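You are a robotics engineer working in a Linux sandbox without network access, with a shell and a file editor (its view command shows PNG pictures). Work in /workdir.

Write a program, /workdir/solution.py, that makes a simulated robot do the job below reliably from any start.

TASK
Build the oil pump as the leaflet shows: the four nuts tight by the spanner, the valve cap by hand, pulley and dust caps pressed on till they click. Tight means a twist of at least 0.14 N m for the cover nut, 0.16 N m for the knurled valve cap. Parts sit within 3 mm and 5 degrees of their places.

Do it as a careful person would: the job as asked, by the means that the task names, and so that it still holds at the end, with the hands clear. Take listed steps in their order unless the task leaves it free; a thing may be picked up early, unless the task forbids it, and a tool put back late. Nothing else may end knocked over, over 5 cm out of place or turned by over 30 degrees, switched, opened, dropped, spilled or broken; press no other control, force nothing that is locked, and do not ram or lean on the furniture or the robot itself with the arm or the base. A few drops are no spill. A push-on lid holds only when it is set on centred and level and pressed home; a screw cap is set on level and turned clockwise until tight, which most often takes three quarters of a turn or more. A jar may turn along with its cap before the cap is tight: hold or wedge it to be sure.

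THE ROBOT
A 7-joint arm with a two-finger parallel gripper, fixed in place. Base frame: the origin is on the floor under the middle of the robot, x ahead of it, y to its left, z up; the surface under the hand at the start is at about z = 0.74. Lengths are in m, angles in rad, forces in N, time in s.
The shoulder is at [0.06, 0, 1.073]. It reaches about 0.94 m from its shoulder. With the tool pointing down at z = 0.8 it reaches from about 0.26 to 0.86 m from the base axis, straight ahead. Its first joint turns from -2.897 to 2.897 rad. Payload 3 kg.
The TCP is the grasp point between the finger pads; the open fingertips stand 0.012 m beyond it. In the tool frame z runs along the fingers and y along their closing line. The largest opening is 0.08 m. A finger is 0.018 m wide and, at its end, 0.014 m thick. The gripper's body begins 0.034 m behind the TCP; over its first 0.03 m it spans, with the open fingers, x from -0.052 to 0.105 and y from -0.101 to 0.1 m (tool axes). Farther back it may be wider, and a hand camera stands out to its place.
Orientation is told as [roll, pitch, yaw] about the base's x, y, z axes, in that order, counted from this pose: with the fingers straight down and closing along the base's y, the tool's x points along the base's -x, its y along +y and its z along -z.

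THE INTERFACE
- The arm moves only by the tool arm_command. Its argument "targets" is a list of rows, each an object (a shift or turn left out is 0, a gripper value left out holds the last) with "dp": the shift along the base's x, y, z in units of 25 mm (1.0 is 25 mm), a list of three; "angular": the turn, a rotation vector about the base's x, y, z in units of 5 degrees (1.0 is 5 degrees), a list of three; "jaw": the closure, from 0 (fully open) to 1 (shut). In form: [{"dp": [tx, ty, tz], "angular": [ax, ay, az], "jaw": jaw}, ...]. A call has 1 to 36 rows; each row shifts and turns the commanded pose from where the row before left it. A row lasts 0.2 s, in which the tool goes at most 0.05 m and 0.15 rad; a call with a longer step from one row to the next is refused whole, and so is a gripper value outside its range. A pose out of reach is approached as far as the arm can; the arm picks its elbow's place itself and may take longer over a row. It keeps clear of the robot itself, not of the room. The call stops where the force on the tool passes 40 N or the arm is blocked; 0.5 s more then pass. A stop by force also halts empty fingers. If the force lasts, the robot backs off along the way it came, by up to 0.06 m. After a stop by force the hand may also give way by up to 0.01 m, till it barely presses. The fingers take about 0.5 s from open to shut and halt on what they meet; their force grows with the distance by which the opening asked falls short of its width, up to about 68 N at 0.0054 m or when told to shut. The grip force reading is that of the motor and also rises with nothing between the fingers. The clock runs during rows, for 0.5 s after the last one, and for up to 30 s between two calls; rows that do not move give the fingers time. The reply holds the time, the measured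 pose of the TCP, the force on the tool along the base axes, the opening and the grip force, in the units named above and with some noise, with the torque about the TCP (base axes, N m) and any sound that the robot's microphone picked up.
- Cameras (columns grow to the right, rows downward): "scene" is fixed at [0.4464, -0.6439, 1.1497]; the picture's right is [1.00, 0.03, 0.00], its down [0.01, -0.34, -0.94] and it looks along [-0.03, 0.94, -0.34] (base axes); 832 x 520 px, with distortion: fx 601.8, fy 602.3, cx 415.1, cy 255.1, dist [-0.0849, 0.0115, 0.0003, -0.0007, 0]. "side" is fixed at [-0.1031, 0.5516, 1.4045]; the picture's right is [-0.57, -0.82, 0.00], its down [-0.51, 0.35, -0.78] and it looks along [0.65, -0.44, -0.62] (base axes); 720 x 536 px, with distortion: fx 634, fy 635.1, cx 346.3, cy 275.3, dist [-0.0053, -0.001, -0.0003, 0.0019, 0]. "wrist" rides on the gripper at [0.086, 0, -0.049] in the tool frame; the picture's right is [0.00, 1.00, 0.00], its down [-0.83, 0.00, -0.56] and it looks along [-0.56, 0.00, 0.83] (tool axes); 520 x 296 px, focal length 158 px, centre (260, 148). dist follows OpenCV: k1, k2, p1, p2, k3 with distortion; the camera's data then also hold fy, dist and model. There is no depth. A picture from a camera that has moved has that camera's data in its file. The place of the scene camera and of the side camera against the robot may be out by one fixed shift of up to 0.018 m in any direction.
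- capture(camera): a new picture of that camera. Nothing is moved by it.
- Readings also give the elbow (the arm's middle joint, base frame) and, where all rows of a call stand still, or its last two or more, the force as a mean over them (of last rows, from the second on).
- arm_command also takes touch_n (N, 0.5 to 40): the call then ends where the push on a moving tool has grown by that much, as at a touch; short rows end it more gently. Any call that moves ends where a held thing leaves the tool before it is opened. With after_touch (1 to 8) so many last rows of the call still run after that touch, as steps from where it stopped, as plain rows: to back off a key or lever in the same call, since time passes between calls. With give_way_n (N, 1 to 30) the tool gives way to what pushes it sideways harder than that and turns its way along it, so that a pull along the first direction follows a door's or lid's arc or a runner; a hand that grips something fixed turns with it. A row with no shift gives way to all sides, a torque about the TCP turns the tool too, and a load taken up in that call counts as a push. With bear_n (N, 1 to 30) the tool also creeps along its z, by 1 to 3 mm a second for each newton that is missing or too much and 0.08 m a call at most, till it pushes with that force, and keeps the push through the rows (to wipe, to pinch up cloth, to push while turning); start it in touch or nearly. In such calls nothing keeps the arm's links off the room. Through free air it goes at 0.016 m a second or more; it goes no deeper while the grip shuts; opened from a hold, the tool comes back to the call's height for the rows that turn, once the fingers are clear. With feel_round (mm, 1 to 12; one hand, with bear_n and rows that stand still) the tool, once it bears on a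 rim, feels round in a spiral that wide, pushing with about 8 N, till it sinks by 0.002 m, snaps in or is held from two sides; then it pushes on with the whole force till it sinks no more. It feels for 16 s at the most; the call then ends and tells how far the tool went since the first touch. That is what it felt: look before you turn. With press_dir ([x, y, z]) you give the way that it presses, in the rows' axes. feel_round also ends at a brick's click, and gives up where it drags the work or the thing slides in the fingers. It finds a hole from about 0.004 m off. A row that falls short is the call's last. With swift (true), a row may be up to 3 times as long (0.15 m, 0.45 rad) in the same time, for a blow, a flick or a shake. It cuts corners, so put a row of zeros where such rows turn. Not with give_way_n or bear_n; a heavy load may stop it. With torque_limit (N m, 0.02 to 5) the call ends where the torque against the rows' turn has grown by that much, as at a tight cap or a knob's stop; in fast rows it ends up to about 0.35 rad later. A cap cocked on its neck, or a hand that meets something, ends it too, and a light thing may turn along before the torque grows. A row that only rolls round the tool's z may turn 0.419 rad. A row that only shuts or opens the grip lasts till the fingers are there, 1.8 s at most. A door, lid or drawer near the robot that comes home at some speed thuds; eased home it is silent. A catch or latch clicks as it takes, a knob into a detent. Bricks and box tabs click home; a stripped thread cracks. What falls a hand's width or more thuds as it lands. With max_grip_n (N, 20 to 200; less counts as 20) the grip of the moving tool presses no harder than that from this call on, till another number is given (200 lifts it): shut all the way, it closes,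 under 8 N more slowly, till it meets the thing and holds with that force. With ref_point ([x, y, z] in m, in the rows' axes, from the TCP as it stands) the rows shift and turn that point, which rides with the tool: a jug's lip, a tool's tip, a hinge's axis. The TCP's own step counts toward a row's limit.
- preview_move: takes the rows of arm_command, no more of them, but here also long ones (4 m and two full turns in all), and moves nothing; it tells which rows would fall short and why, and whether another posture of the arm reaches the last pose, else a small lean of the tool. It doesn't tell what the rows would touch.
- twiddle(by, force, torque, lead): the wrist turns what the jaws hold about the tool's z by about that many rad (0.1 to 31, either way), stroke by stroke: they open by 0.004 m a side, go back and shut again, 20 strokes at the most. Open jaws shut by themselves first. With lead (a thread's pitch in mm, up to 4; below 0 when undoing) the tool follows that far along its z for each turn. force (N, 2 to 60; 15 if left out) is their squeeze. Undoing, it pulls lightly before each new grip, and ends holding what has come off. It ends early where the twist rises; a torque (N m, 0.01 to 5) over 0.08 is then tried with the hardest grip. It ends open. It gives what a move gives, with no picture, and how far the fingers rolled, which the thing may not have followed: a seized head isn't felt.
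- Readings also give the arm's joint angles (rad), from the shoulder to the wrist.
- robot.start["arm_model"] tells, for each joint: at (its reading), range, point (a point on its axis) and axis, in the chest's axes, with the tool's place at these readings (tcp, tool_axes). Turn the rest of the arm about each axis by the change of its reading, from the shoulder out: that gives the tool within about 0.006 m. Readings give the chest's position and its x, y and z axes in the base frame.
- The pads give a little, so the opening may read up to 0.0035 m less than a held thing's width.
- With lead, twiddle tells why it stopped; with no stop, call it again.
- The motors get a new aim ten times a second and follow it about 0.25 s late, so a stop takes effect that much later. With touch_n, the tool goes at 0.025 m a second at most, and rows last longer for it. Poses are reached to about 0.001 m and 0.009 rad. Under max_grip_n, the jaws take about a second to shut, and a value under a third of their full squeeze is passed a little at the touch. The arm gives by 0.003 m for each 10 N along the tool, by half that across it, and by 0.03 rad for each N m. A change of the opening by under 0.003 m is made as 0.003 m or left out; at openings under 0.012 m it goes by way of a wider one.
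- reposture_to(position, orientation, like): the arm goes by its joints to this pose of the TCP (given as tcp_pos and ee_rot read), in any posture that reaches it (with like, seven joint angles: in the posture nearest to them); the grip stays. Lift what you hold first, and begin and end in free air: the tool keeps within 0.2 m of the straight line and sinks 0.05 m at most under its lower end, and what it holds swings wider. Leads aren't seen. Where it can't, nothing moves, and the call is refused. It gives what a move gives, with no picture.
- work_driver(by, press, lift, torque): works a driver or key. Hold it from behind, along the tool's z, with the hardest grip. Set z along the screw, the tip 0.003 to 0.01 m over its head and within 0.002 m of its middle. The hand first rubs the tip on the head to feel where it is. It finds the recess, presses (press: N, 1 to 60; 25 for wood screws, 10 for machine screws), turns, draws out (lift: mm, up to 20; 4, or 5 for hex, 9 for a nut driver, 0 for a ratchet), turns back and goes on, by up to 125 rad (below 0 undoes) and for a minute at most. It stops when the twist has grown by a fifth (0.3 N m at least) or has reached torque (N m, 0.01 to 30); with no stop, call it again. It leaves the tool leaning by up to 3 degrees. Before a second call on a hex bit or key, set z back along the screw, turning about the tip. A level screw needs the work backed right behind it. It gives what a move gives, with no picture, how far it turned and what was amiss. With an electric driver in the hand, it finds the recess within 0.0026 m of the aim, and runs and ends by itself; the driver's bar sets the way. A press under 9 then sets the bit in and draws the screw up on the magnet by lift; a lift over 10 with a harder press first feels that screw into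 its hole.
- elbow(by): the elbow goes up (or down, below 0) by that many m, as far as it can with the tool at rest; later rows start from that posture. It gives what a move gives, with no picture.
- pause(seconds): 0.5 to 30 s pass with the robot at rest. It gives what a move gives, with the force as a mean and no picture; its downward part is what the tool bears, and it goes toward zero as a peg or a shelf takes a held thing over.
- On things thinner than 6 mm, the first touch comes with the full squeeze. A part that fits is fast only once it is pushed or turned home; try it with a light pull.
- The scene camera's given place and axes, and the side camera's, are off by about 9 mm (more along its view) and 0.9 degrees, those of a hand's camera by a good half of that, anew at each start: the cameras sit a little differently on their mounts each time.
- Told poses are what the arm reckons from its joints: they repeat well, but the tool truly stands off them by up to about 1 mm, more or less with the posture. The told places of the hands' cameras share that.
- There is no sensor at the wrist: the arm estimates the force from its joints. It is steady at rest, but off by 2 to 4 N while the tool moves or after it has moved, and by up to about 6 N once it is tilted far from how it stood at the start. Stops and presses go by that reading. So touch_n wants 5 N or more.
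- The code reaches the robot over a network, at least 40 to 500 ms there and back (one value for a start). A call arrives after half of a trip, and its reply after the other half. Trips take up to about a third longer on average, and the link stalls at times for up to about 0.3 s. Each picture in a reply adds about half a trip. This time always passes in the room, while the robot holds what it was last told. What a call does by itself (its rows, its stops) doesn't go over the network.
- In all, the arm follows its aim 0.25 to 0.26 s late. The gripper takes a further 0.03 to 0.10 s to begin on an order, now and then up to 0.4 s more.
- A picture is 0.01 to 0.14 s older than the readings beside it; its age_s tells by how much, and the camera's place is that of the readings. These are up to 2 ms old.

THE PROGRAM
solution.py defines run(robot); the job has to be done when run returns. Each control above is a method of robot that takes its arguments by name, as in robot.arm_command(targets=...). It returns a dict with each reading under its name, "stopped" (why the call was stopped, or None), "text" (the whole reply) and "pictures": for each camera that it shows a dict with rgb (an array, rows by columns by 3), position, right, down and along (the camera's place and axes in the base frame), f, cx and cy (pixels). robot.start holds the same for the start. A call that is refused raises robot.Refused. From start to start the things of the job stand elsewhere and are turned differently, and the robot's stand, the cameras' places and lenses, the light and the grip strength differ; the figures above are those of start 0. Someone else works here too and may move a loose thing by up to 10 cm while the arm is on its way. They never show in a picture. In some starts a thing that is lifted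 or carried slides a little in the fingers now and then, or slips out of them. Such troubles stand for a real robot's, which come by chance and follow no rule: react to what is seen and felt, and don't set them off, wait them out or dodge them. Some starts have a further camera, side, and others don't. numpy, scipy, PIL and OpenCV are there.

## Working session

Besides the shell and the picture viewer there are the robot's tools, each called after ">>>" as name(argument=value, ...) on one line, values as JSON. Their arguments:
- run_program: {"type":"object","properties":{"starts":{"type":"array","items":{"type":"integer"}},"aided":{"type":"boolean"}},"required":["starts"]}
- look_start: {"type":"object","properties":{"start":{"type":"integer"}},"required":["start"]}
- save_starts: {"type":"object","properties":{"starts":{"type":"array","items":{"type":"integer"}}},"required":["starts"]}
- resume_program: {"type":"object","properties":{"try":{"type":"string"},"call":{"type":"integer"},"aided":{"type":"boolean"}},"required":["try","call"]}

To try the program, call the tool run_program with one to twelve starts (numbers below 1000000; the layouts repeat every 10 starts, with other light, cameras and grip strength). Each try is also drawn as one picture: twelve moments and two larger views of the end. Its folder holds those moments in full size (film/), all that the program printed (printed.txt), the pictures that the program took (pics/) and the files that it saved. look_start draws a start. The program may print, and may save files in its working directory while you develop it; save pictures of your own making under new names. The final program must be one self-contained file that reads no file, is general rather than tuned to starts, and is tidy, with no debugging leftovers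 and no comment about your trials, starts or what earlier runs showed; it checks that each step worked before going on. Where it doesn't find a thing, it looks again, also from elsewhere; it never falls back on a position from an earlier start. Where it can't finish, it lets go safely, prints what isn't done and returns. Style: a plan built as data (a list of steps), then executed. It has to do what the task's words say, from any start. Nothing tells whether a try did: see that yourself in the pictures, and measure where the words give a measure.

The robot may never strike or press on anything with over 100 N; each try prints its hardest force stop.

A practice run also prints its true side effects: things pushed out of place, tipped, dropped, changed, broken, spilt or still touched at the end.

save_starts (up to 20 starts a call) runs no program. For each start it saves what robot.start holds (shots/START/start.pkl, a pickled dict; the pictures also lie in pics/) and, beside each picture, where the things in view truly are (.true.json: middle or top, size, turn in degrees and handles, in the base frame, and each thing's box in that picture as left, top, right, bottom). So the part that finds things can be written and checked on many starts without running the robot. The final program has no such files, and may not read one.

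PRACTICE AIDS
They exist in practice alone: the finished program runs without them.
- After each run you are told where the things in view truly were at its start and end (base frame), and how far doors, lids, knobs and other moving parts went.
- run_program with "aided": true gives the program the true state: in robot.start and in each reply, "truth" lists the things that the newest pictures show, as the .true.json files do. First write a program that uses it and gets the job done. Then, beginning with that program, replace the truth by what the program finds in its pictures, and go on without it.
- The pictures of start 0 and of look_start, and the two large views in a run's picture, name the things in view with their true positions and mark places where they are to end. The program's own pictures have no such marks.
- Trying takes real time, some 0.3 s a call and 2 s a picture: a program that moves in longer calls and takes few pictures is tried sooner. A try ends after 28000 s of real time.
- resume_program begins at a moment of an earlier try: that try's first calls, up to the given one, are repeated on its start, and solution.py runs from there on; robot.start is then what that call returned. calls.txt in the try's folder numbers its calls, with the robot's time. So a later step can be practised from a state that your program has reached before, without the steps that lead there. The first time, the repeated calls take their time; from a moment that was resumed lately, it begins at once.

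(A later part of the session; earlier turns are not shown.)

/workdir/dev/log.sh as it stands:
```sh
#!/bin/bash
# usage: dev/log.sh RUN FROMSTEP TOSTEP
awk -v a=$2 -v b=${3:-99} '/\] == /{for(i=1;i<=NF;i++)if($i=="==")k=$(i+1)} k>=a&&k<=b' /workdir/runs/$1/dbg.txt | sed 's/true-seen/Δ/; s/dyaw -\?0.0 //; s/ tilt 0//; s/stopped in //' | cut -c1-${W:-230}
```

```bash
cd /workdir && W=170 dev/log.sh 058_start523 7 7 | grep -v "\] grasp" | head -42; W=170 dev/log.sh 058_start527 8 8 | grep -v "\] grasp" | head -48
```

```text
[253 t425] == 7 set in the long gear (-15, 0) cpu 62 real 511
[263 t438] visit long gear 1 (-28.2,-79.2,0.0|46.6) 0.98 
[270 t450] took (-28.0,-79.0,0.0|46.7) 1.07  hand (-27.7,-79.3,87.7|166.8) hold (-0.2,0.0,-71.9|-120.0) w10.6
[272 t452] INJECTED drop of long gear row 1 of 12 None
[272 t452] PRINT set in the long gear: the part has slipped out of the fingers
[293 t480] visit piston 1 (-22.6,-144.5,0.0|-0.0) 0.01 
[293 t480] candidates long gear [('(-59.0,-141.7,24.1|-95.9|3.1,104.8)', np.float64(1.07)), ('(-62.6,-186.5,14.1|81.0|-2.0,74.5)', np.float64(0.44)), ('(-45.3,-158.3,3.6|
[299 t507] visit long gear 3 (-58.8,-142.0,25.2|-96.8|-0.0,104.5) 0.85 
[299 t507] candidates piston [('(31.5,-157.1,0.0|-0.0)', np.float64(0.42)), ('(35.7,-162.1,5.2|122.3|1.2,88.8)', np.float64(0.51)), ('(26.8,-150.3,5.9|-54.0|0.0,88.3)', n
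[305 t531] visit piston 3 (35.8,-162.4,5.9|123.1|-0.0,90.0) 0.61 
[311 t539] visit piston 3 (35.7,-162.4,5.9|121.5|0.0,90.0) 0.59 
[317 t546] visit piston 3 (35.5,-162.6,5.9|121.9|-0.0,90.0) 0.63 
[323 t553] visit piston 3 (-67.5,-213.3,5.6|56.3|2.1,49.8) 0.28 
[329 t561] visit piston 3 (31.8,-157.5,15.1|-149.3|-0.0,90.0) 0.20 
[329 t561] searched (-28.1,-78.8,52.0|46.8) missing [] last ('piston', '(35.5,-162.6,5.9|121.9|-0.0,90.0)', np.float64(0.63)) cpu 106
[343 t581] visit long gear 3 (-59.2,-141.8,25.3|-81.6|27.0,100.9) 0.78 
[346 t600] took (-59.4,-141.7,23.5|-81.6|27.0,100.9) 0.92  hand (-65.7,-208.7,71.2|-96.6|0.1,44.4) hold (-0.2,0.0,-71.9|-120.0) w18.0
[346 t600] PRINT set in the long gear: the fingers have no room at the long gear
[361 t625] visit long gear 3 (-58.4,-142.1,25.2|-97.3|0.0,104.5) 0.80 
[364 t644] took (-58.8,-141.7,23.6|-97.3|0.0,104.5) 0.81  hand (-67.4,-209.0,70.7|-97.4|-0.1,44.6) hold (-0.2,0.0,-71.9|-120.0) w18.0
[364 t644] PRINT set in the long gear: the fingers have no room at the long gear
[379 t667] visit long gear 3 (-58.6,-142.1,25.2|-97.3|0.0,104.5) 0.91 
[382 t684] took (-58.8,-141.7,23.6|-97.3|0.0,104.5) 0.93  hand (-66.1,-208.5,71.4|-97.6|-0.3,44.5) hold (-0.2,0.0,-71.9|-120.0) w18.0
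[382 t684] PRINT set in the long gear: the fingers have no room at the long gear
[399 t711] visit long gear 3 (-58.3,-142.3,25.2|-97.8|0.0,104.5) 0.87 
[406 t744] took (-58.2,-142.0,23.6|-97.8|0.0,104.5) 0.86  hand (-60.9,-164.5,40.3|-99.8|0.3,4.7) hold (-22.4,-0.8,-2.9|1.9|-0.3,99.5) w33.8
[410 t752] put down (-49.0,-113.6,25.5|-97.3|0.5,104.2) hand (-51.9,-136.1,59.3|-99.3|0.3,4.7)
[416 t761] visit long gear 3 (-45.1,-113.8,23.2|-84.9|26.2,100.8) 0.97 
[423 t792] took (-45.1,-113.7,22.9|-84.9|26.2,100.8) 0.97  hand (-57.4,-185.9,15.4|-99.5|0.0,44.2) hold (-22.4,-0.8,-2.9|1.9|-0.3,99.5) w17.8
[423 t792] PRINT set in the long gear: the fingers did not close well on the long gear
[438 t816] visit long gear 3 (-46.5,-112.0,25.2|-97.6|0.0,104.5) 0.84 
[441 t841] took (-47.0,-111.3,22.5|-97.6|0.0,104.5) 0.86  hand (-55.0,-179.4,71.3|-97.6|0.1,44.6) hold (-22.4,-0.8,-2.9|1.9|-0.3,99.5) w17.8
[441 t841] PRINT set in the long gear: the fingers have no room at the long gear
[456 t865] visit long gear 3 (-45.6,-112.8,25.3|-84.1|27.0,100.9) 0.89 
[459 t890] took (-45.5,-111.9,23.0|-84.1|27.0,100.9) 0.91  hand (-57.2,-179.3,71.3|-98.9|-0.1,44.3) hold (-22.4,-0.8,-2.9|1.9|-0.3,99.5) w17.8
[459 t890] PRINT set in the long gear: the fingers have no room at the long gear
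[474 t913] visit long gear 3 (-45.8,-112.4,25.3|-84.1|27.0,100.9) 0.94 
[483 t946] visit piston 3 (35.8,-162.5,5.9|123.0|-0.0,90.0) 0.65 
[489 t959] took (-45.9,-112.0,23.6|-84.1|27.0,100.9) 0.89  hand (-49.7,-133.4,41.4|80.5|0.0,5.0) hold (21.5,0.3,0.3|-164.1|28.5,105.7) w33.0
[493 t966] put down (-58.2,-137.5,26.0|-68.7|27.1,101.0) hand (-55.8,-159.0,59.8|95.8|-0.2,5.0)
[499 t973] visit long gear 3 (-58.4,-137.1,25.2|-83.4|0.0,104.5) 0.99 
[502 t999] took (-58.6,-136.8,23.7|-83.4|0.0,104.5) 0.91  hand (-51.8,-203.5,70.8|-83.3|-0.2,44.1) hold (21.5,0.3,0.3|-164.1|28.5,105.7) w18.0
[275 t415] == 8 set in the short gear (15, 0) cpu 82 real 521
[285 t426] visit short gear 1 (96.1,-99.1,0.0|3.0) 0.95 
[293 t436] took (96.0,-99.2,0.0|2.9) 0.93  hand (96.2,-99.7,63.1|137.8|0.4,-0.0) hold (0.1,0.0,-47.3|-135.0) w11.1
[295 t440]    stop:  thud, thud, thud  z153.5 [0.7, 0.8, 0.2] w0.0
[295 t440] INJECTED drop of short gear row 8 of 15 None
[295 t440] PRINT set in the short gear: the part has slipped out of the fingers
[314 t460] candidates short gear []
[314 t460] searched (25.8,-14.4,106.2|25.9) missing [('short gear', [])] last ('spring', '(-9.1,101.9,0.0|0.0)', np.float64(0.99)) cpu 93
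[318 t474] seated False (13.1,-1.3,30.3|43.9|0.4,4.8) 0.43 
[376 t532] visit seal 1 (98.8,-186.7,0.0|0.0) 1.06 
[376 t532] candidates short gear []
[376 t532] searched () missing [('short gear', [])] last ('spring', '(-9.1,101.9,0.0|0.0)', np.float64(0.99)) cpu 124
[424 t608] candidates short gear [('(-43.2,-27.0,115.7|77.0|-7.3,70.7)', np.float64(0.65)), ('(62.4,-23.4,114.6|88.2|5.0,69.2)', np.float64(0.55)), ('(-18.9,-47.4,100.0|1
[430 t644] visit short gear 3 (-20.0,-3.4,106.6|-157.8|20.2,56.0) 0.32 
[436 t669] visit short gear 3 (82.2,3.2,108.9|-170.1|-5.5,61.5) 0.18 
[442 t692] visit short gear 3 (-38.5,-25.0,100.3|-86.4|23.3,86.9) 0.17 
[448 t718] visit short gear 3 (60.1,-30.3,114.2|117.3|31.7,56.8) 0.22 
[454 t743] visit short gear 3 (51.2,-43.1,111.3|-69.7|31.7,86.0) 0.25 
[460 t766] visit short gear 3 (-19.1,-3.0,106.3|-146.9|30.5,50.5) 0.35 
[463 t792] took (-19.4,-3.0,105.9|-147.1|30.2,50.6) 0.29  hand (-57.8,-4.0,169.3|-177.9|-0.0,19.0) hold (0.1,0.0,-47.3|-135.0) w17.9
[463 t792] PRINT set in the short gear: the short gear is not where it was
[478 t808] visit short gear 3 (-18.7,-2.8,105.3|-155.5|22.3,54.5) 0.36 
[486 t831] took (-18.6,-2.6,105.4|-155.5|22.3,54.5) 0.28  hand (-57.2,-2.6,135.1|11.9|-13.2,-17.3) hold (0.1,0.0,-47.3|-135.0) w17.9
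[486 t831] PRINT set in the short gear: the fingers did not close well on the short gear
[501 t847] visit short gear 3 (-18.9,-2.6,105.1|-107.4|55.3,19.7) 0.33 
[504 t863] took (-19.0,-2.8,104.9|-106.2|55.7,18.4) 0.29  hand (-61.4,-4.2,169.7|-177.6|0.4,48.8) hold (0.1,0.0,-47.3|-135.0) w17.9
[504 t863] PRINT set in the short gear: the short gear is not where it was
[519 t880] visit short gear 3 (-18.8,-2.3,104.8|-137.0|38.4,44.3) 0.35 
[527 t903] took (-18.9,-2.3,104.6|-137.0|38.4,44.3) 0.27  hand (-60.9,-4.0,131.5|15.8|-14.6,-46.6) hold (0.1,0.0,-47.3|-135.0) w17.9
[527 t903] PRINT set in the short gear: the fingers did not close well on the short gear
[542 t920] visit short gear 3 (-17.6,-2.6,107.0|-105.8|55.9,18.0) 0.37 
[548 t942] dragged to (-9.8,-31.6,107.0|-105.8|55.9,18.0) hand (-24.4,-22.5,144.4|149.8)
[554 t948] visit short gear 3 (-11.7,-32.3,109.1|-74.9|55.8,-13.0) 0.27 
[554 t948] PRINT the short gear has left its place
[572 t976] candidates short gear [('(-16.6,-9.5,99.8|165.8|-10.7,89.9)', np.float64(0.28))]
[578 t990] visit short gear 3 (-19.6,-3.1,91.8|-141.0|27.3,52.0) 0.31 
[578 t990] searched (-11.7,-32.3,109.1|-74.9|55.8,-13.0) missing [('short gear', [])] last ('spring', '(-9.1,101.9,0.0|0.0)', np.float64(0.99)) cpu 363
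[634 t1056] candidates short gear [('(-50.5,-15.4,92.9|81.0|-0.1,68.9)', np.float64(0.41)), ('(-33.7,-3.9,107.5|-102.4|-0.5,47.9)', np.float64(0.22)), ('(-16.6,-11.1,99.9
[640 t1089] visit short gear 3 (-27.2,2.9,90.5|-174.0|4.1,58.3) 0.27 
[646 t1107] visit short gear 3 (-17.9,-18.8,107.3|-156.9|21.2,55.1) 0.41 
[652 t1123] visit short gear 3 (-19.5,-6.6,91.7|-163.3|6.8,58.3) 0.35 
[652 t1123] searched () missing [] last ('short gear', '(-17.9,-18.8,107.3|-156.9|21.2,55.1)', np.float64(0.41)) cpu 428
[658 t1140] visit short gear 3 (-18.6,-18.3,105.0|-130.1|43.8,39.4) 0.34 
[665 t1161] took (-18.6,-18.4,104.9|-130.1|43.8,39.4) 0.33  hand (-56.7,-19.5,133.8|-178.2|0.2,18.8) hold (0.1,0.0,-47.3|-135.0) w17.9
[665 t1161] PRINT set in the short gear: the fingers did not close well on the short gear
[680 t1177] visit short gear 3 (-18.7,-18.2,104.2|-156.5|21.3,54.7) 0.36 
[683 t1195] took (-18.7,-18.2,104.2|-157.9|20.1,55.1) 0.31  hand (-55.6,-17.9,167.2|9.0|-12.8,12.2) hold (0.1,0.0,-47.3|-135.0) w17.9
[683 t1195] PRINT set in the short gear: the short gear is not where it was
```

```bash
cd /workdir && wc -l src/*.py && cat src/h_job.py
```

```text
    73 src/a_geometry.py
   249 src/b_shapes.py
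   354 src/c_eye.py
   156 src/d_arm.py
   230 src/e_bench.py
   170 src/f_grips.py
   355 src/g_hand.py
   377 src/h_job.py
    50 src/i_plan.py
  2014 total
# ---------------------------------------------------------------- building

NUT_PITCH, CAP_PITCH = 1.25, 1.5
NUT_TORQUE, CAP_TORQUE = 0.7, 0.5   # N m as the arm reads them, its own friction included
JAW_HEIGHT = 80.0


def jaw_path(lead=0.0):
    """Poses of the open jaw against a nut: one tip lands just past a corner, then the jaw swings on."""
    tip = [frame(x, y, 0, rad(degrees)) @ frame(-10.4, -6.75) for x, y, degrees in (
        (-12, 8.2, -14), (lead - 2.8, 8.2, -14), (lead - 2.8, 5.5, -14), (lead - 2.8, 5.5, -1), (0.5, 5.8, -1))]
    return tip + [frame(-1)]


class Builder(Worker):
    """Carries out the steps of the plan. Each can be begun again after a trouble."""

    def __init__(self, robot, plan):
        super().__init__(robot, plan)
        self.astray = None          # a part that has left the fingers and has not been seen since
        self.spanner_rest = None

    def built_at(self, step, shape):
        place = self.bench.on_pump(*step.place)
        there = (thing for thing in self.bench.built if thing.shape is shape and apart(thing.pose, place) < 5)
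        return next(there, None)

    def goal_of(self, step):
        """Where a part is let go; the second gear is turned so that its teeth fall between the first's."""
        goal = self.bench.on_pump(*step.place, step.release)
        if step.shape is SHORT_GEAR:
            mate = next(thing for thing in self.bench.built if thing.shape is LONG_GEAR)
            goal = goal @ frame(yaw=rad(15) - yaw_of(inverse(goal) @ mate.pose))
        return goal

    def hemmed_in(self):
        """The loose parts that will be out of the hand's reach once the pump has grown."""
        later, found = Bench(self.bench.pump), []
        later.fixed = self.bench.fixed
        for step in self.plan:
            if step.seat:
                found += [thing for thing in self.bench.loose if thing.shape is step.shape and thing not in found
                          and apart(thing.pose, later.pump.pose) < 130
                          and not sound_grasp(later, thing, step, later.on_pump(*step.place, step.release))]
                later.built.append(Thing(step.shape, later.on_pump(*step.place, step.seat)))
        return found

    def clear_pump(self, step):
        for _ in range(8):
            things = self.hemmed_in()
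            if not things:
                return
            self.watch_pump()
            views = self.visit(things[0])
            if views:
                self.set_free(things[0], views)

    def fetch(self, step, goal):
        """Takes up the step's part by a grasp that suits a goal; returns the goal as it is to be turned."""
        self.watch_pump()
        for _ in range(6):
            thing, views = self.find(step.shape)
            choice = sound_grasp(self.bench, thing, step, goal)
            if choice:
                self.take(thing, views, choice[0])
                return choice[1]
            self.set_free(thing, views)
        raise Trouble(f'there is no good hold on the {step.shape.name}')

    def bring(self, step):
        """Fetches the step's part and holds it just over its place; returns the hand's pose for letting go."""
        goal, over = self.fetch(step, self.goal_of(step)), frame(z=step.entry - step.release + 4)
        self.move(frame(z=8) @ over @ goal @ inverse(self.hold))
        self.check_hold()
        self.arm.settle(over @ goal @ inverse(self.hold))
        return goal @ inverse(self.hold)

    def lower(self, goal, slack=1.5, step=2.5):
        """Lowers the hand to a goal, feeling round for the hole wherever the part catches."""
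        arm, depth = self.arm, goal[2, 3]
        for _ in range(5):
            if arm.go(goal, step=step, touch_n=6, loaded=True) or arm.height < depth + slack:
                return True
            caught = arm.height
            arm.bear(8, rest=3, feel_round=2)
            if arm.height < depth + slack or arm.height > caught - 1:
                break
            goal = at_height(arm.aim, depth)
        if arm.height < depth - 1.5:
            arm.rise(depth - arm.height, loaded=True)
            return True
        return arm.height < depth + slack

    def mesh(self, goal):
        """Turns a gear that sits on the other's teeth to and fro till it drops."""
        for degrees in (5, -10, 15, -20, 25, -30):
            self.arm.go(frame(z=1) @ self.arm.aim, frame(z=1) @ self.arm.aim @ frame(yaw=rad(degrees)), loaded=True)
            if self.arm.go(at_height(self.arm.aim, goal[2, 3]), step=2.5, touch_n=6, loaded=True):
                break
            if self.arm.height < goal[2, 3] + 1.5:
                break
        return self.arm.height < goal[2, 3] + 1.5

    def seated(self, step, thing):
        """Looks twice at a step's place. Tells whether the part is in its seat, or else fits it where it has stuck."""
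        seat, others = self.bench.on_pump(*step.place, step.seat), self.bench.besides(thing)
        height = max(seat[2, 3] + thing.shape.height, BENCH + step.entry) + 40
        views = [self.look_at(seat, height, back) for back in (86, 25)]
        thing.pose, thing.askew = frame(*seat[:3, 3], yaw_of(thing.pose)), False
        refit(views, thing, others, up=2, spins=4)
        if thing.score > 0.45 and apart(thing.pose, seat) < 2.5 and thing.pose[2, 3] < seat[2, 3] + 3:
            thing.pose[:3, 3] = seat[:3, 3]
            return True
        thing.askew = True
        guesses = [Thing(thing.shape, frame(*seat[:2, 3], BENCH + z, yaw_of(thing.pose)))
                   for z in span(step.seat, step.entry, 2)]
        thing.match(best_fit(views, guesses, leeway(thing), others))
        return False

    def leave_in_place(self, step):
        self.astray = self.let_go()
        if not self.seated(step, self.astray):
            raise Trouble(f'the {step.shape.name} is not in its place')
        self.bench.built.append(self.astray)
        self.astray = None

    def set_in(self, step):
        if self.built_at(step, step.shape):
            return
        goal = self.bring(step)
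        if not self.lower(goal) and not (step.shape is SHORT_GEAR and self.mesh(goal)):
            raise Trouble(f'the {step.shape.name} does not go in')
        self.leave_in_place(step)

    def press_seal(self, step):
        """Presses the seal down with a fingertip on either side of the shaft."""
        arm, seal, opening = self.arm, self.built_at(step, SEAL), 15
        poses = [self.bench.on_pump(*step.place, step.release + SEAL.height + 12, degrees) for degrees in ANY_TURN]
        home = min(poses, key=lambda pose: abs(wrist(pose) - wrist(arm.pose)) + strain(pose))
        self.move(frame(z=25) @ home, opening)
        arm.settle(frame(z=21) @ home, 0.5)
        arm.go(frame(z=-2) @ home, step=1.2, touch_n=6)
        arm.bear(12)
        proud = arm.height - home[2, 3]
        arm.rise(30)
        if proud > 1:
            raise Trouble('the seal does not go home')
        seal.pose = at_height(seal.pose, BENCH + step.release)

    def press_on(self, step):
        if self.built_at(step, step.shape):
            return
        goal = self.bring(step)
        self.lower(goal, slack=step.entry - step.release - 3, step=1.5)
        for force in (10, 15, 20, 25, 30):
            if not self.clicked():
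                self.arm.bear(force)
        if not self.clicked():
            raise Trouble(f'the {step.shape.name} did not click')
        self.leave_in_place(step)

    def clicked(self):
        return any('snap' in sound or 'click' in sound for sound in self.arm.sounds)

    def start_thread(self, step, pitch):
        """Sets a part on its thread, gives it a first short turn and tries it with a light pull."""
        arm, goal, angle = self.arm, self.bring(step), rad(step.twist)
        drop = pitch * angle / (2 * np.pi)
        for feel in (0, 2, 3):
            arm.go(frame(z=-3) @ goal, step=1.2, touch_n=6, loaded=True)
            if feel or arm.height > goal[2, 3] + 2.5:
                arm.bear(8, rest=3, feel_round=feel or 2)
            axis = frame(*(arm.pose @ self.hold)[:3, 3])
            arm.go(axis @ frame(z=-drop, yaw=-angle) @ inverse(axis) @ arm.pose, loaded=True)
            on = arm.pose
            if not arm.go(frame(z=6) @ on, step=1, touch_n=6, loaded=True) and arm.height < on[2, 3] + 2:
                arm.go(on, loaded=True)
                thing = self.let_go()
                thing.pose = frame(*self.bench.on_pump(*step.place, step.release - drop)[:3, 3], yaw_of(thing.pose))
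                self.bench.built.append(thing)
                return thing
            arm.settle(frame(z=step.entry - step.release + 4) @ goal)
        raise Trouble(f'the {step.shape.name} does not take the thread')

    def window(self, axis, thing):
        """The widest range of turns, from high to low, in which the open hand has room on an upright axis."""
        middle = bearing(axis) + np.pi / 4
        yaws = middle + rad(np.arange(150, -151, -3))
        hands = [frame(*axis[:3, 3], yaw) for yaw in yaws]
        free = self.bench.room(hands, hand_points(GRIPS[thing.shape].opening), thing) > 1.8
        ends = np.flatnonzero(np.diff(np.r_[0, free, 0])).reshape(-1, 2)
        if not len(ends):
            raise Trouble('the fingers have no room to turn')
        first, last = max(ends, key=lambda run: min(run[1] - run[0], 80) - abs(run.mean() - 50) / 100)
        return yaws[first], yaws[last - 1]

    def wind(self, thing, heights, depth, pitch, period, force, **options):
        """Turns a part clockwise stroke by stroke down to a depth; tells whether it was stopped before."""
        arm, grip = self.arm, GRIPS[thing.shape]
        axes = [frame(*thing.pose[:2, 3], BENCH + height) for height in heights]
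        windows = [(*self.window(frame(z=-pitch / 2) @ axis, thing), axis) for axis in axes]
        high, low, axis = max(windows, key=lambda window: (window[0] - window[1]) // rad(70))
        yaw, lead = yaw_of(thing.pose) + np.pi / 2, pitch / (2 * np.pi)
        for stroke in range(60):
            start = high - (high - yaw) % period
            sweep = np.clip((thing.pose[2, 3] - BENCH - depth) / lead, 0, min(start - low, np.pi))
            pose = frame(*axis[:3, 3], start)
            if stroke == 0:
                self.move(frame(z=22) @ pose, grip.opening)
                arm.settle(frame(z=10) @ pose, 0.5)
                arm.go(pose, step=4, touch_n=7)
            else:
                arm.go(pose, width=grip.opening, turn=0.4)
            if arm.stopped:
                raise Trouble(f'the fingers met something at the {thing.shape.name}')
            arm.go(width=0, max_grip_n=force, loaded=True)
            if arm.width < grip.width - 3.2:
                self.bench.built.remove(thing)
                self.astray = thing
                raise Trouble(f'the {thing.shape.name} is not on its thread')
            arm.go(pose @ frame(z=-lead * sweep, yaw=-sweep), loaded=True, **options)
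            yaw = yaw_of(arm.pose) if arm.stopped else start - sweep
            sunk = lead * ((start - yaw + 0.1) % (2 * np.pi) - 0.1)
            thing.pose = frame(*thing.pose[:3, 3] - [0, 0, sunk], yaw - np.pi / 2)
            if arm.stopped or thing.pose[2, 3] < BENCH + depth + 0.005:
                break
        stopped = arm.stopped
        arm.go(width=grip.opening, rest=1)
        arm.rise(20)
        return bool(stopped)

    def run_down(self, step):
        """Runs a nut down its stud by hand, short of the cover."""
        nut = self.built_at(step, NUT) or self.start_thread(step, NUT_PITCH)
        self.wind(nut, (89.5, 93.8), step.seat, NUT_PITCH, rad(60), 20, turn=0.4)
        if not self.seated(step, nut):
            raise Trouble('the nut has not gone down')

    def screw_cap(self, step):
        """Turns the valve cap by hand till it is tight."""
        cap = self.built_at(step, VALVE_CAP) or self.start_thread(step, CAP_PITCH)
        tight = self.wind(cap, (63.0,), step.seat - CAP_PITCH, CAP_PITCH, 1e-6, 200, turn=0.12, torque_limit=CAP_TORQUE)
        if not tight or cap.pose[2, 3] > BENCH + step.seat + CAP_PITCH / 4 or not self.seated(step, cap):
            raise Trouble('the valve cap did not come tight')

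    def take_spanner(self, step=None):
        if self.spanner_rest is None:
            self.spanner_rest = self.find(SPANNER)[0].pose.copy()
        if not self.held:
            self.fetch(Step('take the spanner', None, SPANNER, period=360), self.spanner_rest)

    def with_jaw(self, jaw):
        """The hand's pose that puts the spanner's open jaw at a pose."""
        return jaw @ inverse(self.hold @ JAWS[self.held.face])

    def sight_nut(self, nut):
        """Looks past the spanner at how a nut is turned."""
        view = self.look_at(nut.pose, nut.pose[2, 3] + 55, 75, 35)
        guesses = [Thing(NUT, nut.pose @ frame(yaw=rad(degrees))) for degrees in range(0, 60, 10)]
        seen = best_fit([view], guesses, (0.5, 0.5, 0.5, 0, 0, 0.2), self.bench.besides(nut))
        if seen.score > 0.5:
            nut.pose = frame(*nut.pose[:3, 3], yaw_of(seen.pose))

    def choose_corner(self, nut):
        """The corner of a nut from which the spanner can go on and turn farthest, and how far."""
        points, best = self.outline(self.arm.width), (0, None, 0)
        x, y, _ = carry(inverse(self.hold @ JAWS[self.held.face]), points).T
        points = points[(x < 9) | (np.hypot(x, y) > 15)]
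        sweeps = rad(np.arange(0, 271, 6))
        for k in range(6):
            corner = frame(*nut.pose[:2, 3], BENCH + JAW_HEIGHT, yaw_of(nut.pose) + rad(30 + 60 * k))
            on = self.bench.effort([self.with_jaw(corner @ pose) for pose in jaw_path()], points, nut)
            jaws = [corner @ frame(yaw=-sweep) for sweep in sweeps]
            turning, leaving = (self.bench.effort([self.with_jaw(jaw @ frame(back)) for jaw in jaws], points, nut)
                                for back in (-1, -16))
            free = np.cumprod(np.maximum(turning, leaving) < 4).sum()
            if on.max() < 4 and free > best[0]:
                best = free, corner, sweeps[free - 1]
        if best[0] < 6:
            raise Trouble('the spanner has no room at the nut')
        return best[1:]

    def twist_on(self, nut):
        """The torque with which a nut holds against the clockwise turn."""
        lever = (self.arm.pose[:3, 3] - nut.pose[:3, 3]) / 1000
        return self.arm.torque[2] + np.cross(lever, self.arm.force)[2]

    def fit_spanner(self, nut, lead):
        """Slides the open jaw onto a nut; returns where it sits and how far it can turn."""
        self.sight_nut(nut)
        corner, room = self.choose_corner(nut)
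        first, *path = [corner @ pose for pose in jaw_path(lead)]
        self.move(frame(z=20) @ self.with_jaw(first))
        self.check_hold()
        if abs(self.hold[0, 3]) > 16 or self.hold[2, 3] < -14.5 or tilt_of(self.hold) > rad(15):
            raise Trouble('the spanner has slid too far in the fingers')
        self.arm.settle(self.with_jaw(first), 0.8)
        for jaw in path:
            self.arm.go(self.with_jaw(jaw), step=2.5, turn=0.04, rest=2, loaded=True)
            if np.linalg.norm(self.arm.force) > 9:
                self.arm.go(self.with_jaw(first), step=3, loaded=True)
                self.arm.rise(20)
                return corner, 0
        return corner, room

    def tighten(self, step):
        arm, nut = self.arm, self.built_at(step, NUT)
        leads = [0.0, 0.5, -0.5]
        self.take_spanner()
        for _ in range(14):
            corner, room = self.fit_spanner(nut, leads[0])
            if not room:
                leads.append(leads.pop(0))
                continue
            twists = [0.0, 0.0]
            for sweep in np.arange(rad(6), room + 0.01, rad(6)):
                arm.go(self.with_jaw(corner @ frame(yaw=-sweep) @ frame(-1)), turn=0.06, rest=2, loaded=True)
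                twists.append(self.twist_on(nut))
                if np.mean(twists[-3:]) > NUT_TORQUE:
                    break
            eased = corner @ frame(yaw=rad(5) - sweep)
            nut.pose = frame(*nut.pose[:3, 3], yaw_of(eased) - rad(30))
            arm.go(self.with_jaw(eased @ frame(-1)), turn=0.05, loaded=True)
            arm.go(self.with_jaw(eased @ frame(-16)), step=3)
            arm.rise(20)
            if np.mean(twists[-3:]) > NUT_TORQUE:
                return
        raise Trouble('the nut does not come tight')

    def return_spanner(self, step=None):
        self.take_spanner()
        spanner = self.set_down(self.spanner_rest)
        spanner.pose, spanner.askew = self.spanner_rest.copy(), False
        if not self.visit(spanner):
            raise Trouble('the spanner is not in its place')

    def recover(self, step):
        """Gets the hand empty and clear after a trouble, and looks for what it has lost."""
        if self.held and self.arm.width < self.arm.least_width:
            self.astray = self.release()
        if 'out of reach' in self.arm.stopped:
            self.arm.straighten()
        if self.held:
            self.return_spanner() if self.held.shape is SPANNER else self.put_down()
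            return
        self.arm.rise(25)
        thing, self.astray = self.astray, None
        if thing and not self.account_for(thing, step):
            self.search()

    def account_for(self, thing, step):
        """Looks for a part near where it left the fingers, also in its seat; tells whether every part is found."""
        bench, seat = self.bench, self.bench.on_pump(*step.place)
        self.search(thing.pose)
        there = [found for found in bench.loose if found.shape is thing.shape and apart(found.pose, seat) < 4]
        hidden = thing.shape in self.missing() and apart(thing.pose, seat) < 25
        if step.seat and thing.shape is step.shape and (there or hidden):
            thing = there[0] if there else thing
            home = self.seated(step, thing) and (step.action is Builder.set_in or self.clicked())
            bench.loose = [other for other in bench.loose if other is not thing]
            thing.askew = not home
            if home or there or thing.score > 0.7:
                (bench.built if home else bench.loose).append(thing)
        return not self.missing()

    def stand_clear(self):
        """Leaves whatever is in the hand on the bench and lifts the hand away."""
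        for _ in range(2):
            try:
                if self.held and self.arm.width >= self.arm.least_width:
                    self.return_spanner() if self.held.shape is SPANNER else self.put_down()
            except Exception as trouble:
                print(trouble)
        self.arm.least_width = -np.inf
        self.arm.go(at_height(self.arm.aim, BENCH + 220), within_reach(at_height(self.arm.aim, BENCH + 220)))
```

```bash
cd /workdir && cat src/g_hand.py
```

```text
# ---------------------------------------------------------------- looking, taking and letting go


class Worker:
    """Finds things and handles them."""

    def __init__(self, robot, plan):
        self.robot, self.arm, self.eye = robot, Arm(robot), Eye()
        self.plan = plan
        self.bench = None
        self.held, self.hold = None, None   # the thing in the hand and its pose in the hand's frame
        self.opening = 0.0                  # how wide the fingers were before they took it
        self.bench_views, self.pump_views = [], []      # kept to see later what has changed

    def look(self):
        picture = self.robot.capture(camera='wrist')['pictures']['wrist']
        return View(self.eye, picture, self.arm.pose, self.arm.width, self.bench.snapshot() if self.bench else [])

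    def outline(self, width):
        """Points on the hand and on what it holds."""
        load = [carry(self.hold, self.held.shape.rims * [1, self.held.face, 1])] if self.held else []
        return np.vstack([hand_points(width)] + load)

    def free_heights(self, poses, width):
        """For each pose, the least height from its own up at which the hand and its load are well clear."""
        heights, points = np.array([pose[2, 3] for pose in poses]), self.outline(width)
        tight = np.arange(len(poses) if self.bench else 0)
        while len(tight) and heights[tight].max() < BENCH + 350:
            tight = tight[self.bench.room([at_height(poses[k], heights[k] - 10) for k in tight], points) < 8]
            heights[tight] += 6
        return heights

    def clear_of_things(self, pose):
        return at_height(pose, self.free_heights([pose], self.arm.width)[0])

    def move(self, goal, width=None):
        """Goes to a pose over whatever is in the way; a load is carried gently, and no higher than it has to be."""
        arm = self.arm
        if width is not None:
            arm.go(self.clear_of_things(arm.aim))
        ends = [arm.aim[2, 3], goal[2, 3]]
        path = [arm.aim, *[within_reach(pose, 270, 705) for pose in between(arm.aim, goal, 22, 0.13)[:-1]], goal]
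        heights = self.free_heights([at_height(pose, min(ends)) for pose in path], width or arm.width)
        if not self.held:
            heights[:] = max(heights.max(), min(max(ends), BENCH + (150 if self.bench else 400)))
            path, heights = path[:-1:2] + [goal], np.r_[heights[:-1:2], heights[-1]]
        heights[[0, -1]] = np.maximum(heights[[0, -1]], ends)
        heights = maximum_filter1d(heights, 3)
        heights = np.minimum(np.maximum.accumulate(heights), np.maximum.accumulate(heights[::-1])[::-1])
        path = [at_height(pose, height) for pose, height in zip(path, heights)]
        up, down = int(heights[0] > ends[0] + 1), int(heights[-1] > ends[1] + 1)
        path = path[:1] * 2 * up + path[1:-1] + path[-1:] * 2 * down + [goal]
        arm.travel(*path, width=width, step=25 if self.held else 45)

    def look_from(self, pose):
        self.move(self.clear_of_things(within_reach(pose)))
        return self.look()

    def look_at(self, place, height, back, aside=0.0):
        """A view of a place from a height over the bench, with the camera on the robot's side."""
        return self.look_from(frame(*place[:2, 3], height, bearing(place)) @ frame(back, aside))

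    @staticmethod
    def spot_pump(view, centre, half, step):
        """The pump as it seems to stand in a view; the camera may be well off its told place."""
        chart = Map([view], centre, half, half, step)
        guesses = [chart.search(PUMP, stances(PUMP, BENCH + z, step), 1)[0] for z in span(-20, 20, 4 * step)]
        return best_fit([view], guesses, (10, 10, 10, 0.015, 0.015, 0.1))

    def find_pump(self):
        """Looks round from high up till the pump shows, then from close by to be sure."""
        for radius, degrees in product((390, 520), (20, 55, -15, 90, -50, -85)):
            view = self.look_from(frame(*SHOULDER[:2], BENCH + 320, rad(degrees)) @ frame(radius))
            seen = self.spot_pump(view, view.hand @ frame(70), 300, 3.0)
            if seen.score > 0.3:
                over = frame(*seen.pose[:2, 3], BENCH + 135, yaw_of(seen.pose))
                view = self.look_from(over @ frame(0, 20, 0, np.pi / 2))
                seen = self.spot_pump(view, seen.pose, 50, 1.5)
                if seen.score > 0.47:
                    pump = Thing(PUMP, frame(*seen.pose[:2, 3], BENCH, yaw_of(seen.pose)))
                    self.eye.mount = inverse(view.hand) @ pump.pose @ inverse(seen.pose) @ view.camera
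                    return pump, view
        raise Trouble('the pump is not to be seen')

    def calibrate(self, pump, view):
        """Finds where the camera sits on the hand, by looking at the pump from several more sides."""
        views = [view]
        for degrees in (75, 55, 20, 120, 170, 220, 265):
            pose = pump.pose @ frame(0, 0, 125, rad(degrees)) @ frame(25)
            if abs(wrist(pose)) < rad(160):
                views.append(self.look_from(pose))
                fit(views, pump, (5, 5, 0, 0, 0, 0.05), reaches=(6, 4, 3, 2), mount_leeway=(6, 6, 6, 0.01, 0.01, 0.01))
        balance(views, pump)
        return views

    def survey(self, pump):
        """Views that cover the bench."""
        x, y, half_x, half_y = AREA
        columns = span(70 - half_x, half_x - 70, 140)
        return [self.look_from(pump.pose @ frame(x + a, y + b, 130, np.pi / 2))
                for k, b in enumerate(span(half_y - 40, 100 - half_y, 100)) for a in columns[::(-1) ** k]]

    def watch_pump(self):
        """Renews the views of the pump, as long as no part is astray."""
        if not self.missing():
            self.pump_views = [self.look_from(self.bench.on_pump(x, y + 86, 137, 90))
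                               for x, y in ((-60, 45), (70, 45), (70, -60), (-60, -60))]

    def look_round(self, step):
        """Finds the pump, the furniture and the parts."""
        self.bench, self.eye = None, Eye()
        pump, view = self.find_pump()
        close = self.calibrate(pump, view)
        views = self.survey(pump)
        fit(close + nearest_views(views, pump, 4), pump, (5, 5, 0, 0, 0, 0.05), reaches=(4, 3, 2, 1.5, 1.5),
            mount_leeway=(6, 6, 6, 0.02, 0.02, 0.02))
        if pump.score < 0.6:
            raise Trouble('the camera could not be set on the pump')
        bench = Bench(pump)
        bench.find_furniture(views)
        self.bench = bench
        self.take_stock(views, close)

    def take_stock(self, views, more=()):
        """Finds the missing parts in a survey by their looks alone, and keeps its views."""
        self.bench.take_stock([*views, *more], self.missing())
        self.seek([*views, *more], LIKELY)
        self.bench_views = views
        for view in views:
            view.things = self.bench.snapshot()

    def missing(self):
        """The parts whose places are not known."""
        parts = [step.shape for step in self.plan if step.shape]
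        for thing in self.bench.loose + self.bench.built + [self.held] * bool(self.held):
            parts.remove(thing.shape)
        return parts

    def seek(self, views, least):
        """Takes a close look wherever the views may show a missing part, and accepts the best match if it will do."""
        for shape in self.missing():
            seen = []
            for thing in self.bench.candidates(views, shape):
                self.inspect(thing)
                if thing.score > least:
                    seen.append(thing)
                if thing.score > PLAIN:
                    break
            self.bench.loose += sorted(seen, key=lambda thing: thing.score)[-1:]

    def search(self, place=None):
        """Looks for what has changed round a place, or all over the bench; tells whether every part is found."""
        earlier = self.pump_views + self.bench_views
        if place is not None:
            nearest = sorted(earlier, key=lambda view: apart(view.hand @ frame(-50), place))[:9]
            earlier = [view for view in earlier if view in nearest]
        views = [self.look_from(view.hand).compare(view) for view in earlier]
        for thing in self.bench.doubtful(views, self.bench.loose):
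            self.confirm(thing)
        self.seek(views, LIKELY if place is None else SURE)
        return not self.missing()

    def inspect(self, thing):
        """Fits a thing to fresh close views and returns them."""
        height, place = thing.top + max(45, 2 * thing.shape.radius - 50), frame(*thing.middle)
        spots = [(50, 45), (50, -45), (70, 0)] if thing.askew else [(70, 0)]
        behind = 1.5 * max(thing.shape.radius - 60, 0)
        views = [self.look_at(place, height, back - behind, aside) for back, aside in spots]
        if thing.askew:
            self.bench.reorient(views, thing)
        if thing.shape.flat or not thing.askew:
            refit(views, thing, self.bench.besides(thing), spins=4)
        if thing.score < SURE:
            (self.bench.reorient if thing.askew else self.bench.follow)(views, thing)
        self.bench.stand(thing)
        return views

    def confirm(self, thing):
        """Fresh views of a loose thing; none if it has left its place, and then it counts as missing."""
        least = np.clip(0.7 * thing.score, LIKELY, SURE - 0.1 * thing.askew)
        views = self.inspect(thing)
        if thing.score > least:
            return views
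        self.bench.loose.remove(thing)
        return []

    def visit(self, thing):
        """Fresh views of a loose thing; none, after a search for it, if it has left its place."""
        views = self.confirm(thing)
        if not views:
            print(f'the {thing.shape.name} has left its place')
            self.search(thing.pose) or self.search()
        return views

    def unchanged(self, view, *ignored):
        """Whether the loose things in a view are still in their places; any doubt is looked into."""
        things = [thing for thing in self.bench.loose if thing not in ignored]
        return all(self.visit(thing) for thing in self.bench.doubtful([view], things))

    def find(self, shape):
        """A loose thing of that kind and fresh views of it."""
        for _ in range(4):
            if not any(thing.shape is shape for thing in self.bench.loose):
                self.take_stock(self.survey(self.bench.pump))
            things = [thing for thing in self.bench.loose if thing.shape is shape]
            if not things:
                break
            thing = min(things, key=lambda thing: apart(thing.pose, self.bench.pump.pose))
            self.arm.straighten()
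            views = self.visit(thing)
            if views and self.unchanged(views[-1], thing):
                return thing, views
        raise Trouble(f'no {shape.name} is to be seen')

    def last_look(self, thing, views, hover):
        """Brings the open hand just over a thing and makes sure of its place and of what is round it."""
        self.move(hover, self.opening)
        last, others, before = self.look(), self.bench.besides(thing), replace(thing)
        if not self.unchanged(last, thing):
            self.bench.shunned.clear()
            raise Trouble('things have been moved')
        if self.arm.pose is not last.hand:
            self.move(hover)
        refit(views + [last], thing, others)
        if last.shows(thing, others) and judge([last], thing, others) < 0.35 * min(before.score, 0.8):
            raise Trouble(f'the {thing.shape.name} is not where it was')
        if thing.askew and not thing.shape.flat:
            thing.pose = frame(*thing.middle - before.middle) @ before.pose

    def take(self, thing, views, grasp, opening=None):
        """Takes a thing up. With an opening given, any hold will do."""
        arm, grip = self.arm, GRIPS[thing.shape]
        self.opening = opening or grip.opening
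        least, most = (1 if thing.shape.flat else 5, opening) if opening else (grip.width - 3.2, grip.width + 2.2)
        over = frame(z=self.depth(thing, thing.pose @ grasp) + 4)
        self.bench.shunned.append(thing.pose @ grasp)
        self.last_look(thing, views, frame(z=14) @ over @ thing.pose @ grasp)
        goal = thing.pose @ grasp
        if self.bench.room([goal], hand_points(self.opening), thing)[0] < -1:
            raise Trouble(f'the fingers have no room at the {thing.shape.name}')
        arm.settle(over @ goal, 0.5)
        arm.go(frame(z=-2 * (thing.shape is GASKET)) @ goal, step=4, touch_n=7, rest=1)
        if arm.height > goal[2, 3] + 1.5:
            raise Trouble(f'the fingers met something on their way to the {thing.shape.name}')
        hold = inverse(grasp)
        hold[[0, 2], 3] = (inverse(arm.pose) @ thing.pose)[[0, 2], 3]
        arm.go(width=0, max_grip_n=grip.force, rest=1, loaded=True)
        if not least < arm.width < most:
            thing.misses += 1
            arm.go(width=self.opening)
            raise Trouble(f'the fingers did not close well on the {thing.shape.name}')
        self.bench.shunned.clear()
        self.bench.loose.remove(thing)
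        self.held, self.hold, thing.misses, arm.least_width = thing, hold, 0, least - 0.3
        arm.rise(16, loaded=True)

    @staticmethod
    def depth(thing, hand):
        """How far the fingertips reach down past the thing's top."""
        return max(thing.top - carry(hand, [(-9, 0, -12), (9, 0, -12)])[:, 2].min(), 0)

    def set_down(self, goal):
        """Leaves the held thing at a pose."""
        self.bench.shunned.append(goal @ inverse(self.hold))
        self.move(frame(z=12) @ goal @ inverse(self.hold))
        self.check_hold()
        self.arm.go(frame(z=0.3) @ goal @ inverse(self.hold), step=2, touch_n=6, rest=1)
        self.bench.shunned.clear()
        thing = self.let_go()
        self.bench.loose.append(thing)
        return thing

    def put_down(self, stood=None):
        """Leaves the held thing on a free spot of the bench: upright, or as given but turned to be taken again."""
        thing, grasp = self.held, inverse(self.hold)
        thing.pose = self.arm.pose @ self.hold
        stood = stance(thing.shape, grasp) if stood is None else stood
        stood = thing.shape.resting(self.hold) if stood is None else stood
        lying = tilt_of(stood) > 1
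        tolls, goals = zip(*[(toll, spot @ frame(yaw=rad(a)) @ stood)
                             for toll, spot in self.bench.free_spots(thing) for a in ANY_TURN])
        tolls = np.add(tolls, [abs(wrist(goal @ grasp) - wrist(self.arm.pose)) / 4 for goal in goals])
        for hands in zip(*[next_holds(thing.shape, goal) for goal in goals]):
            tolls += np.minimum(self.bench.effort(hands, hand_points(self.opening)), 20)
        hands = [frame(z=2) @ goal @ grasp for goal in goals]
        total, best = self.bench.easiest(hands, tolls, self.outline(self.opening))
        if total == np.inf:
            raise Trouble(f'there is no room to put the {thing.shape.name} down')
        self.set_down(goals[best])
        thing.askew = lying or not (thing.shape.even or thing.shape.flat)
        thing.pose = goals[best] if lying else frame(*thing.pose[:2, 3], BENCH, yaw_of(thing.pose))

    def set_free(self, thing, views):
        """Moves a thing that is hemmed in or lies askew to where it can be taken properly."""
        if thing.misses > 1:
            return self.drag(thing)
        topple = rad(75) * (tilt_of(thing.pose) > rad(125))
        grasp = None if topple else rough_grasp(self.bench, thing)
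        if grasp is not None:
            self.take(thing, views, grasp)
            return self.put_down()
        choice = any_grasp(self.bench, thing, topple) or topple and any_grasp(self.bench, thing, topple := 0)
        if not choice:
            return self.drag(thing)
        self.take(thing, views, *choice)
        return self.lay_down(turned(x=rad(30)) if thing.shape.flat and self.arm.width < 7 else turned(y=topple))

    def lay_down(self, tip):
        """Puts the held thing down as it hangs in the hand, tipped so that it does not stay on its head or edge."""
        hand, hold = (frame(*-pose[:3, 3]) @ pose for pose in (self.arm.pose, self.hold))
        lies = self.held.shape.resting(hand @ tip @ hold)
        lack = 0.35 - carry(lies @ inverse(self.hold), hand_points(self.opening))[:, 2].min()
        self.put_down(frame(z=max(lack, 0.7)) @ lies)

    def drag(self, thing):
        """Draws a thing that cannot be grasped out of its corner, with a fingertip pressed lightly on its top."""
        arm, (opening, hand, shift) = self.arm, drag_way(self.bench, thing)
        self.move(frame(z=12) @ hand, opening)
        arm.settle(frame(z=5) @ hand, 0.5)
        arm.go(frame(z=-4) @ hand, step=1.5, touch_n=6)
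        arm.go(frame(*shift) @ arm.aim, step=2, bear_n=6, press_dir=[0, 0, -1])
        arm.rise(20)
        self.bench.shunned.append(hand)
        thing.pose, thing.askew, thing.misses = frame(*shift) @ thing.pose, True, 0

    def check_hold(self):
        """Looks at how a plate or the spanner sits in the fingers, and takes note if it has slid."""
        if not self.held.shape.flat:
            return
        view = self.look()
        before = replace(self.held, pose=view.hand @ self.hold)

        def merit(views, thing, others):
            return evidence(views, thing, others) * (1 - 1.5 * tilt_of(inverse(before.pose) @ thing.pose))

        guesses = [replace(before, pose=view.hand @ frame(x, 0, z) @ turned(y=pitch) @ self.hold)
                   for x in range(-8, 9, 2) for z in (0, -3) for pitch in rad(np.arange(-10, 11, 2))]
        seen = best_fit([view], guesses, (2, 0.3, 2, 0.01, 0.05, 0.01), merit=merit, axes=view.hand)
        if seen.score > 0.6 and (seen.shape is SPANNER or np.linalg.norm(seen.middle - before.middle) > 1.8):
            self.hold = inverse(view.hand) @ seen.pose

    def release(self):
        """Notes that the hand no longer holds its thing, and where that was."""
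        thing, self.held, self.arm.least_width = self.held, None, -np.inf
        thing.pose = self.arm.pose @ self.hold
        return thing

    def let_go(self):
        """Opens the fingers where they are and lifts them clear."""
        thing = self.release()
        self.arm.go(width=self.opening, rest=1)
        self.arm.rise(self.depth(thing, self.arm.pose) + 8)
        return thing
```

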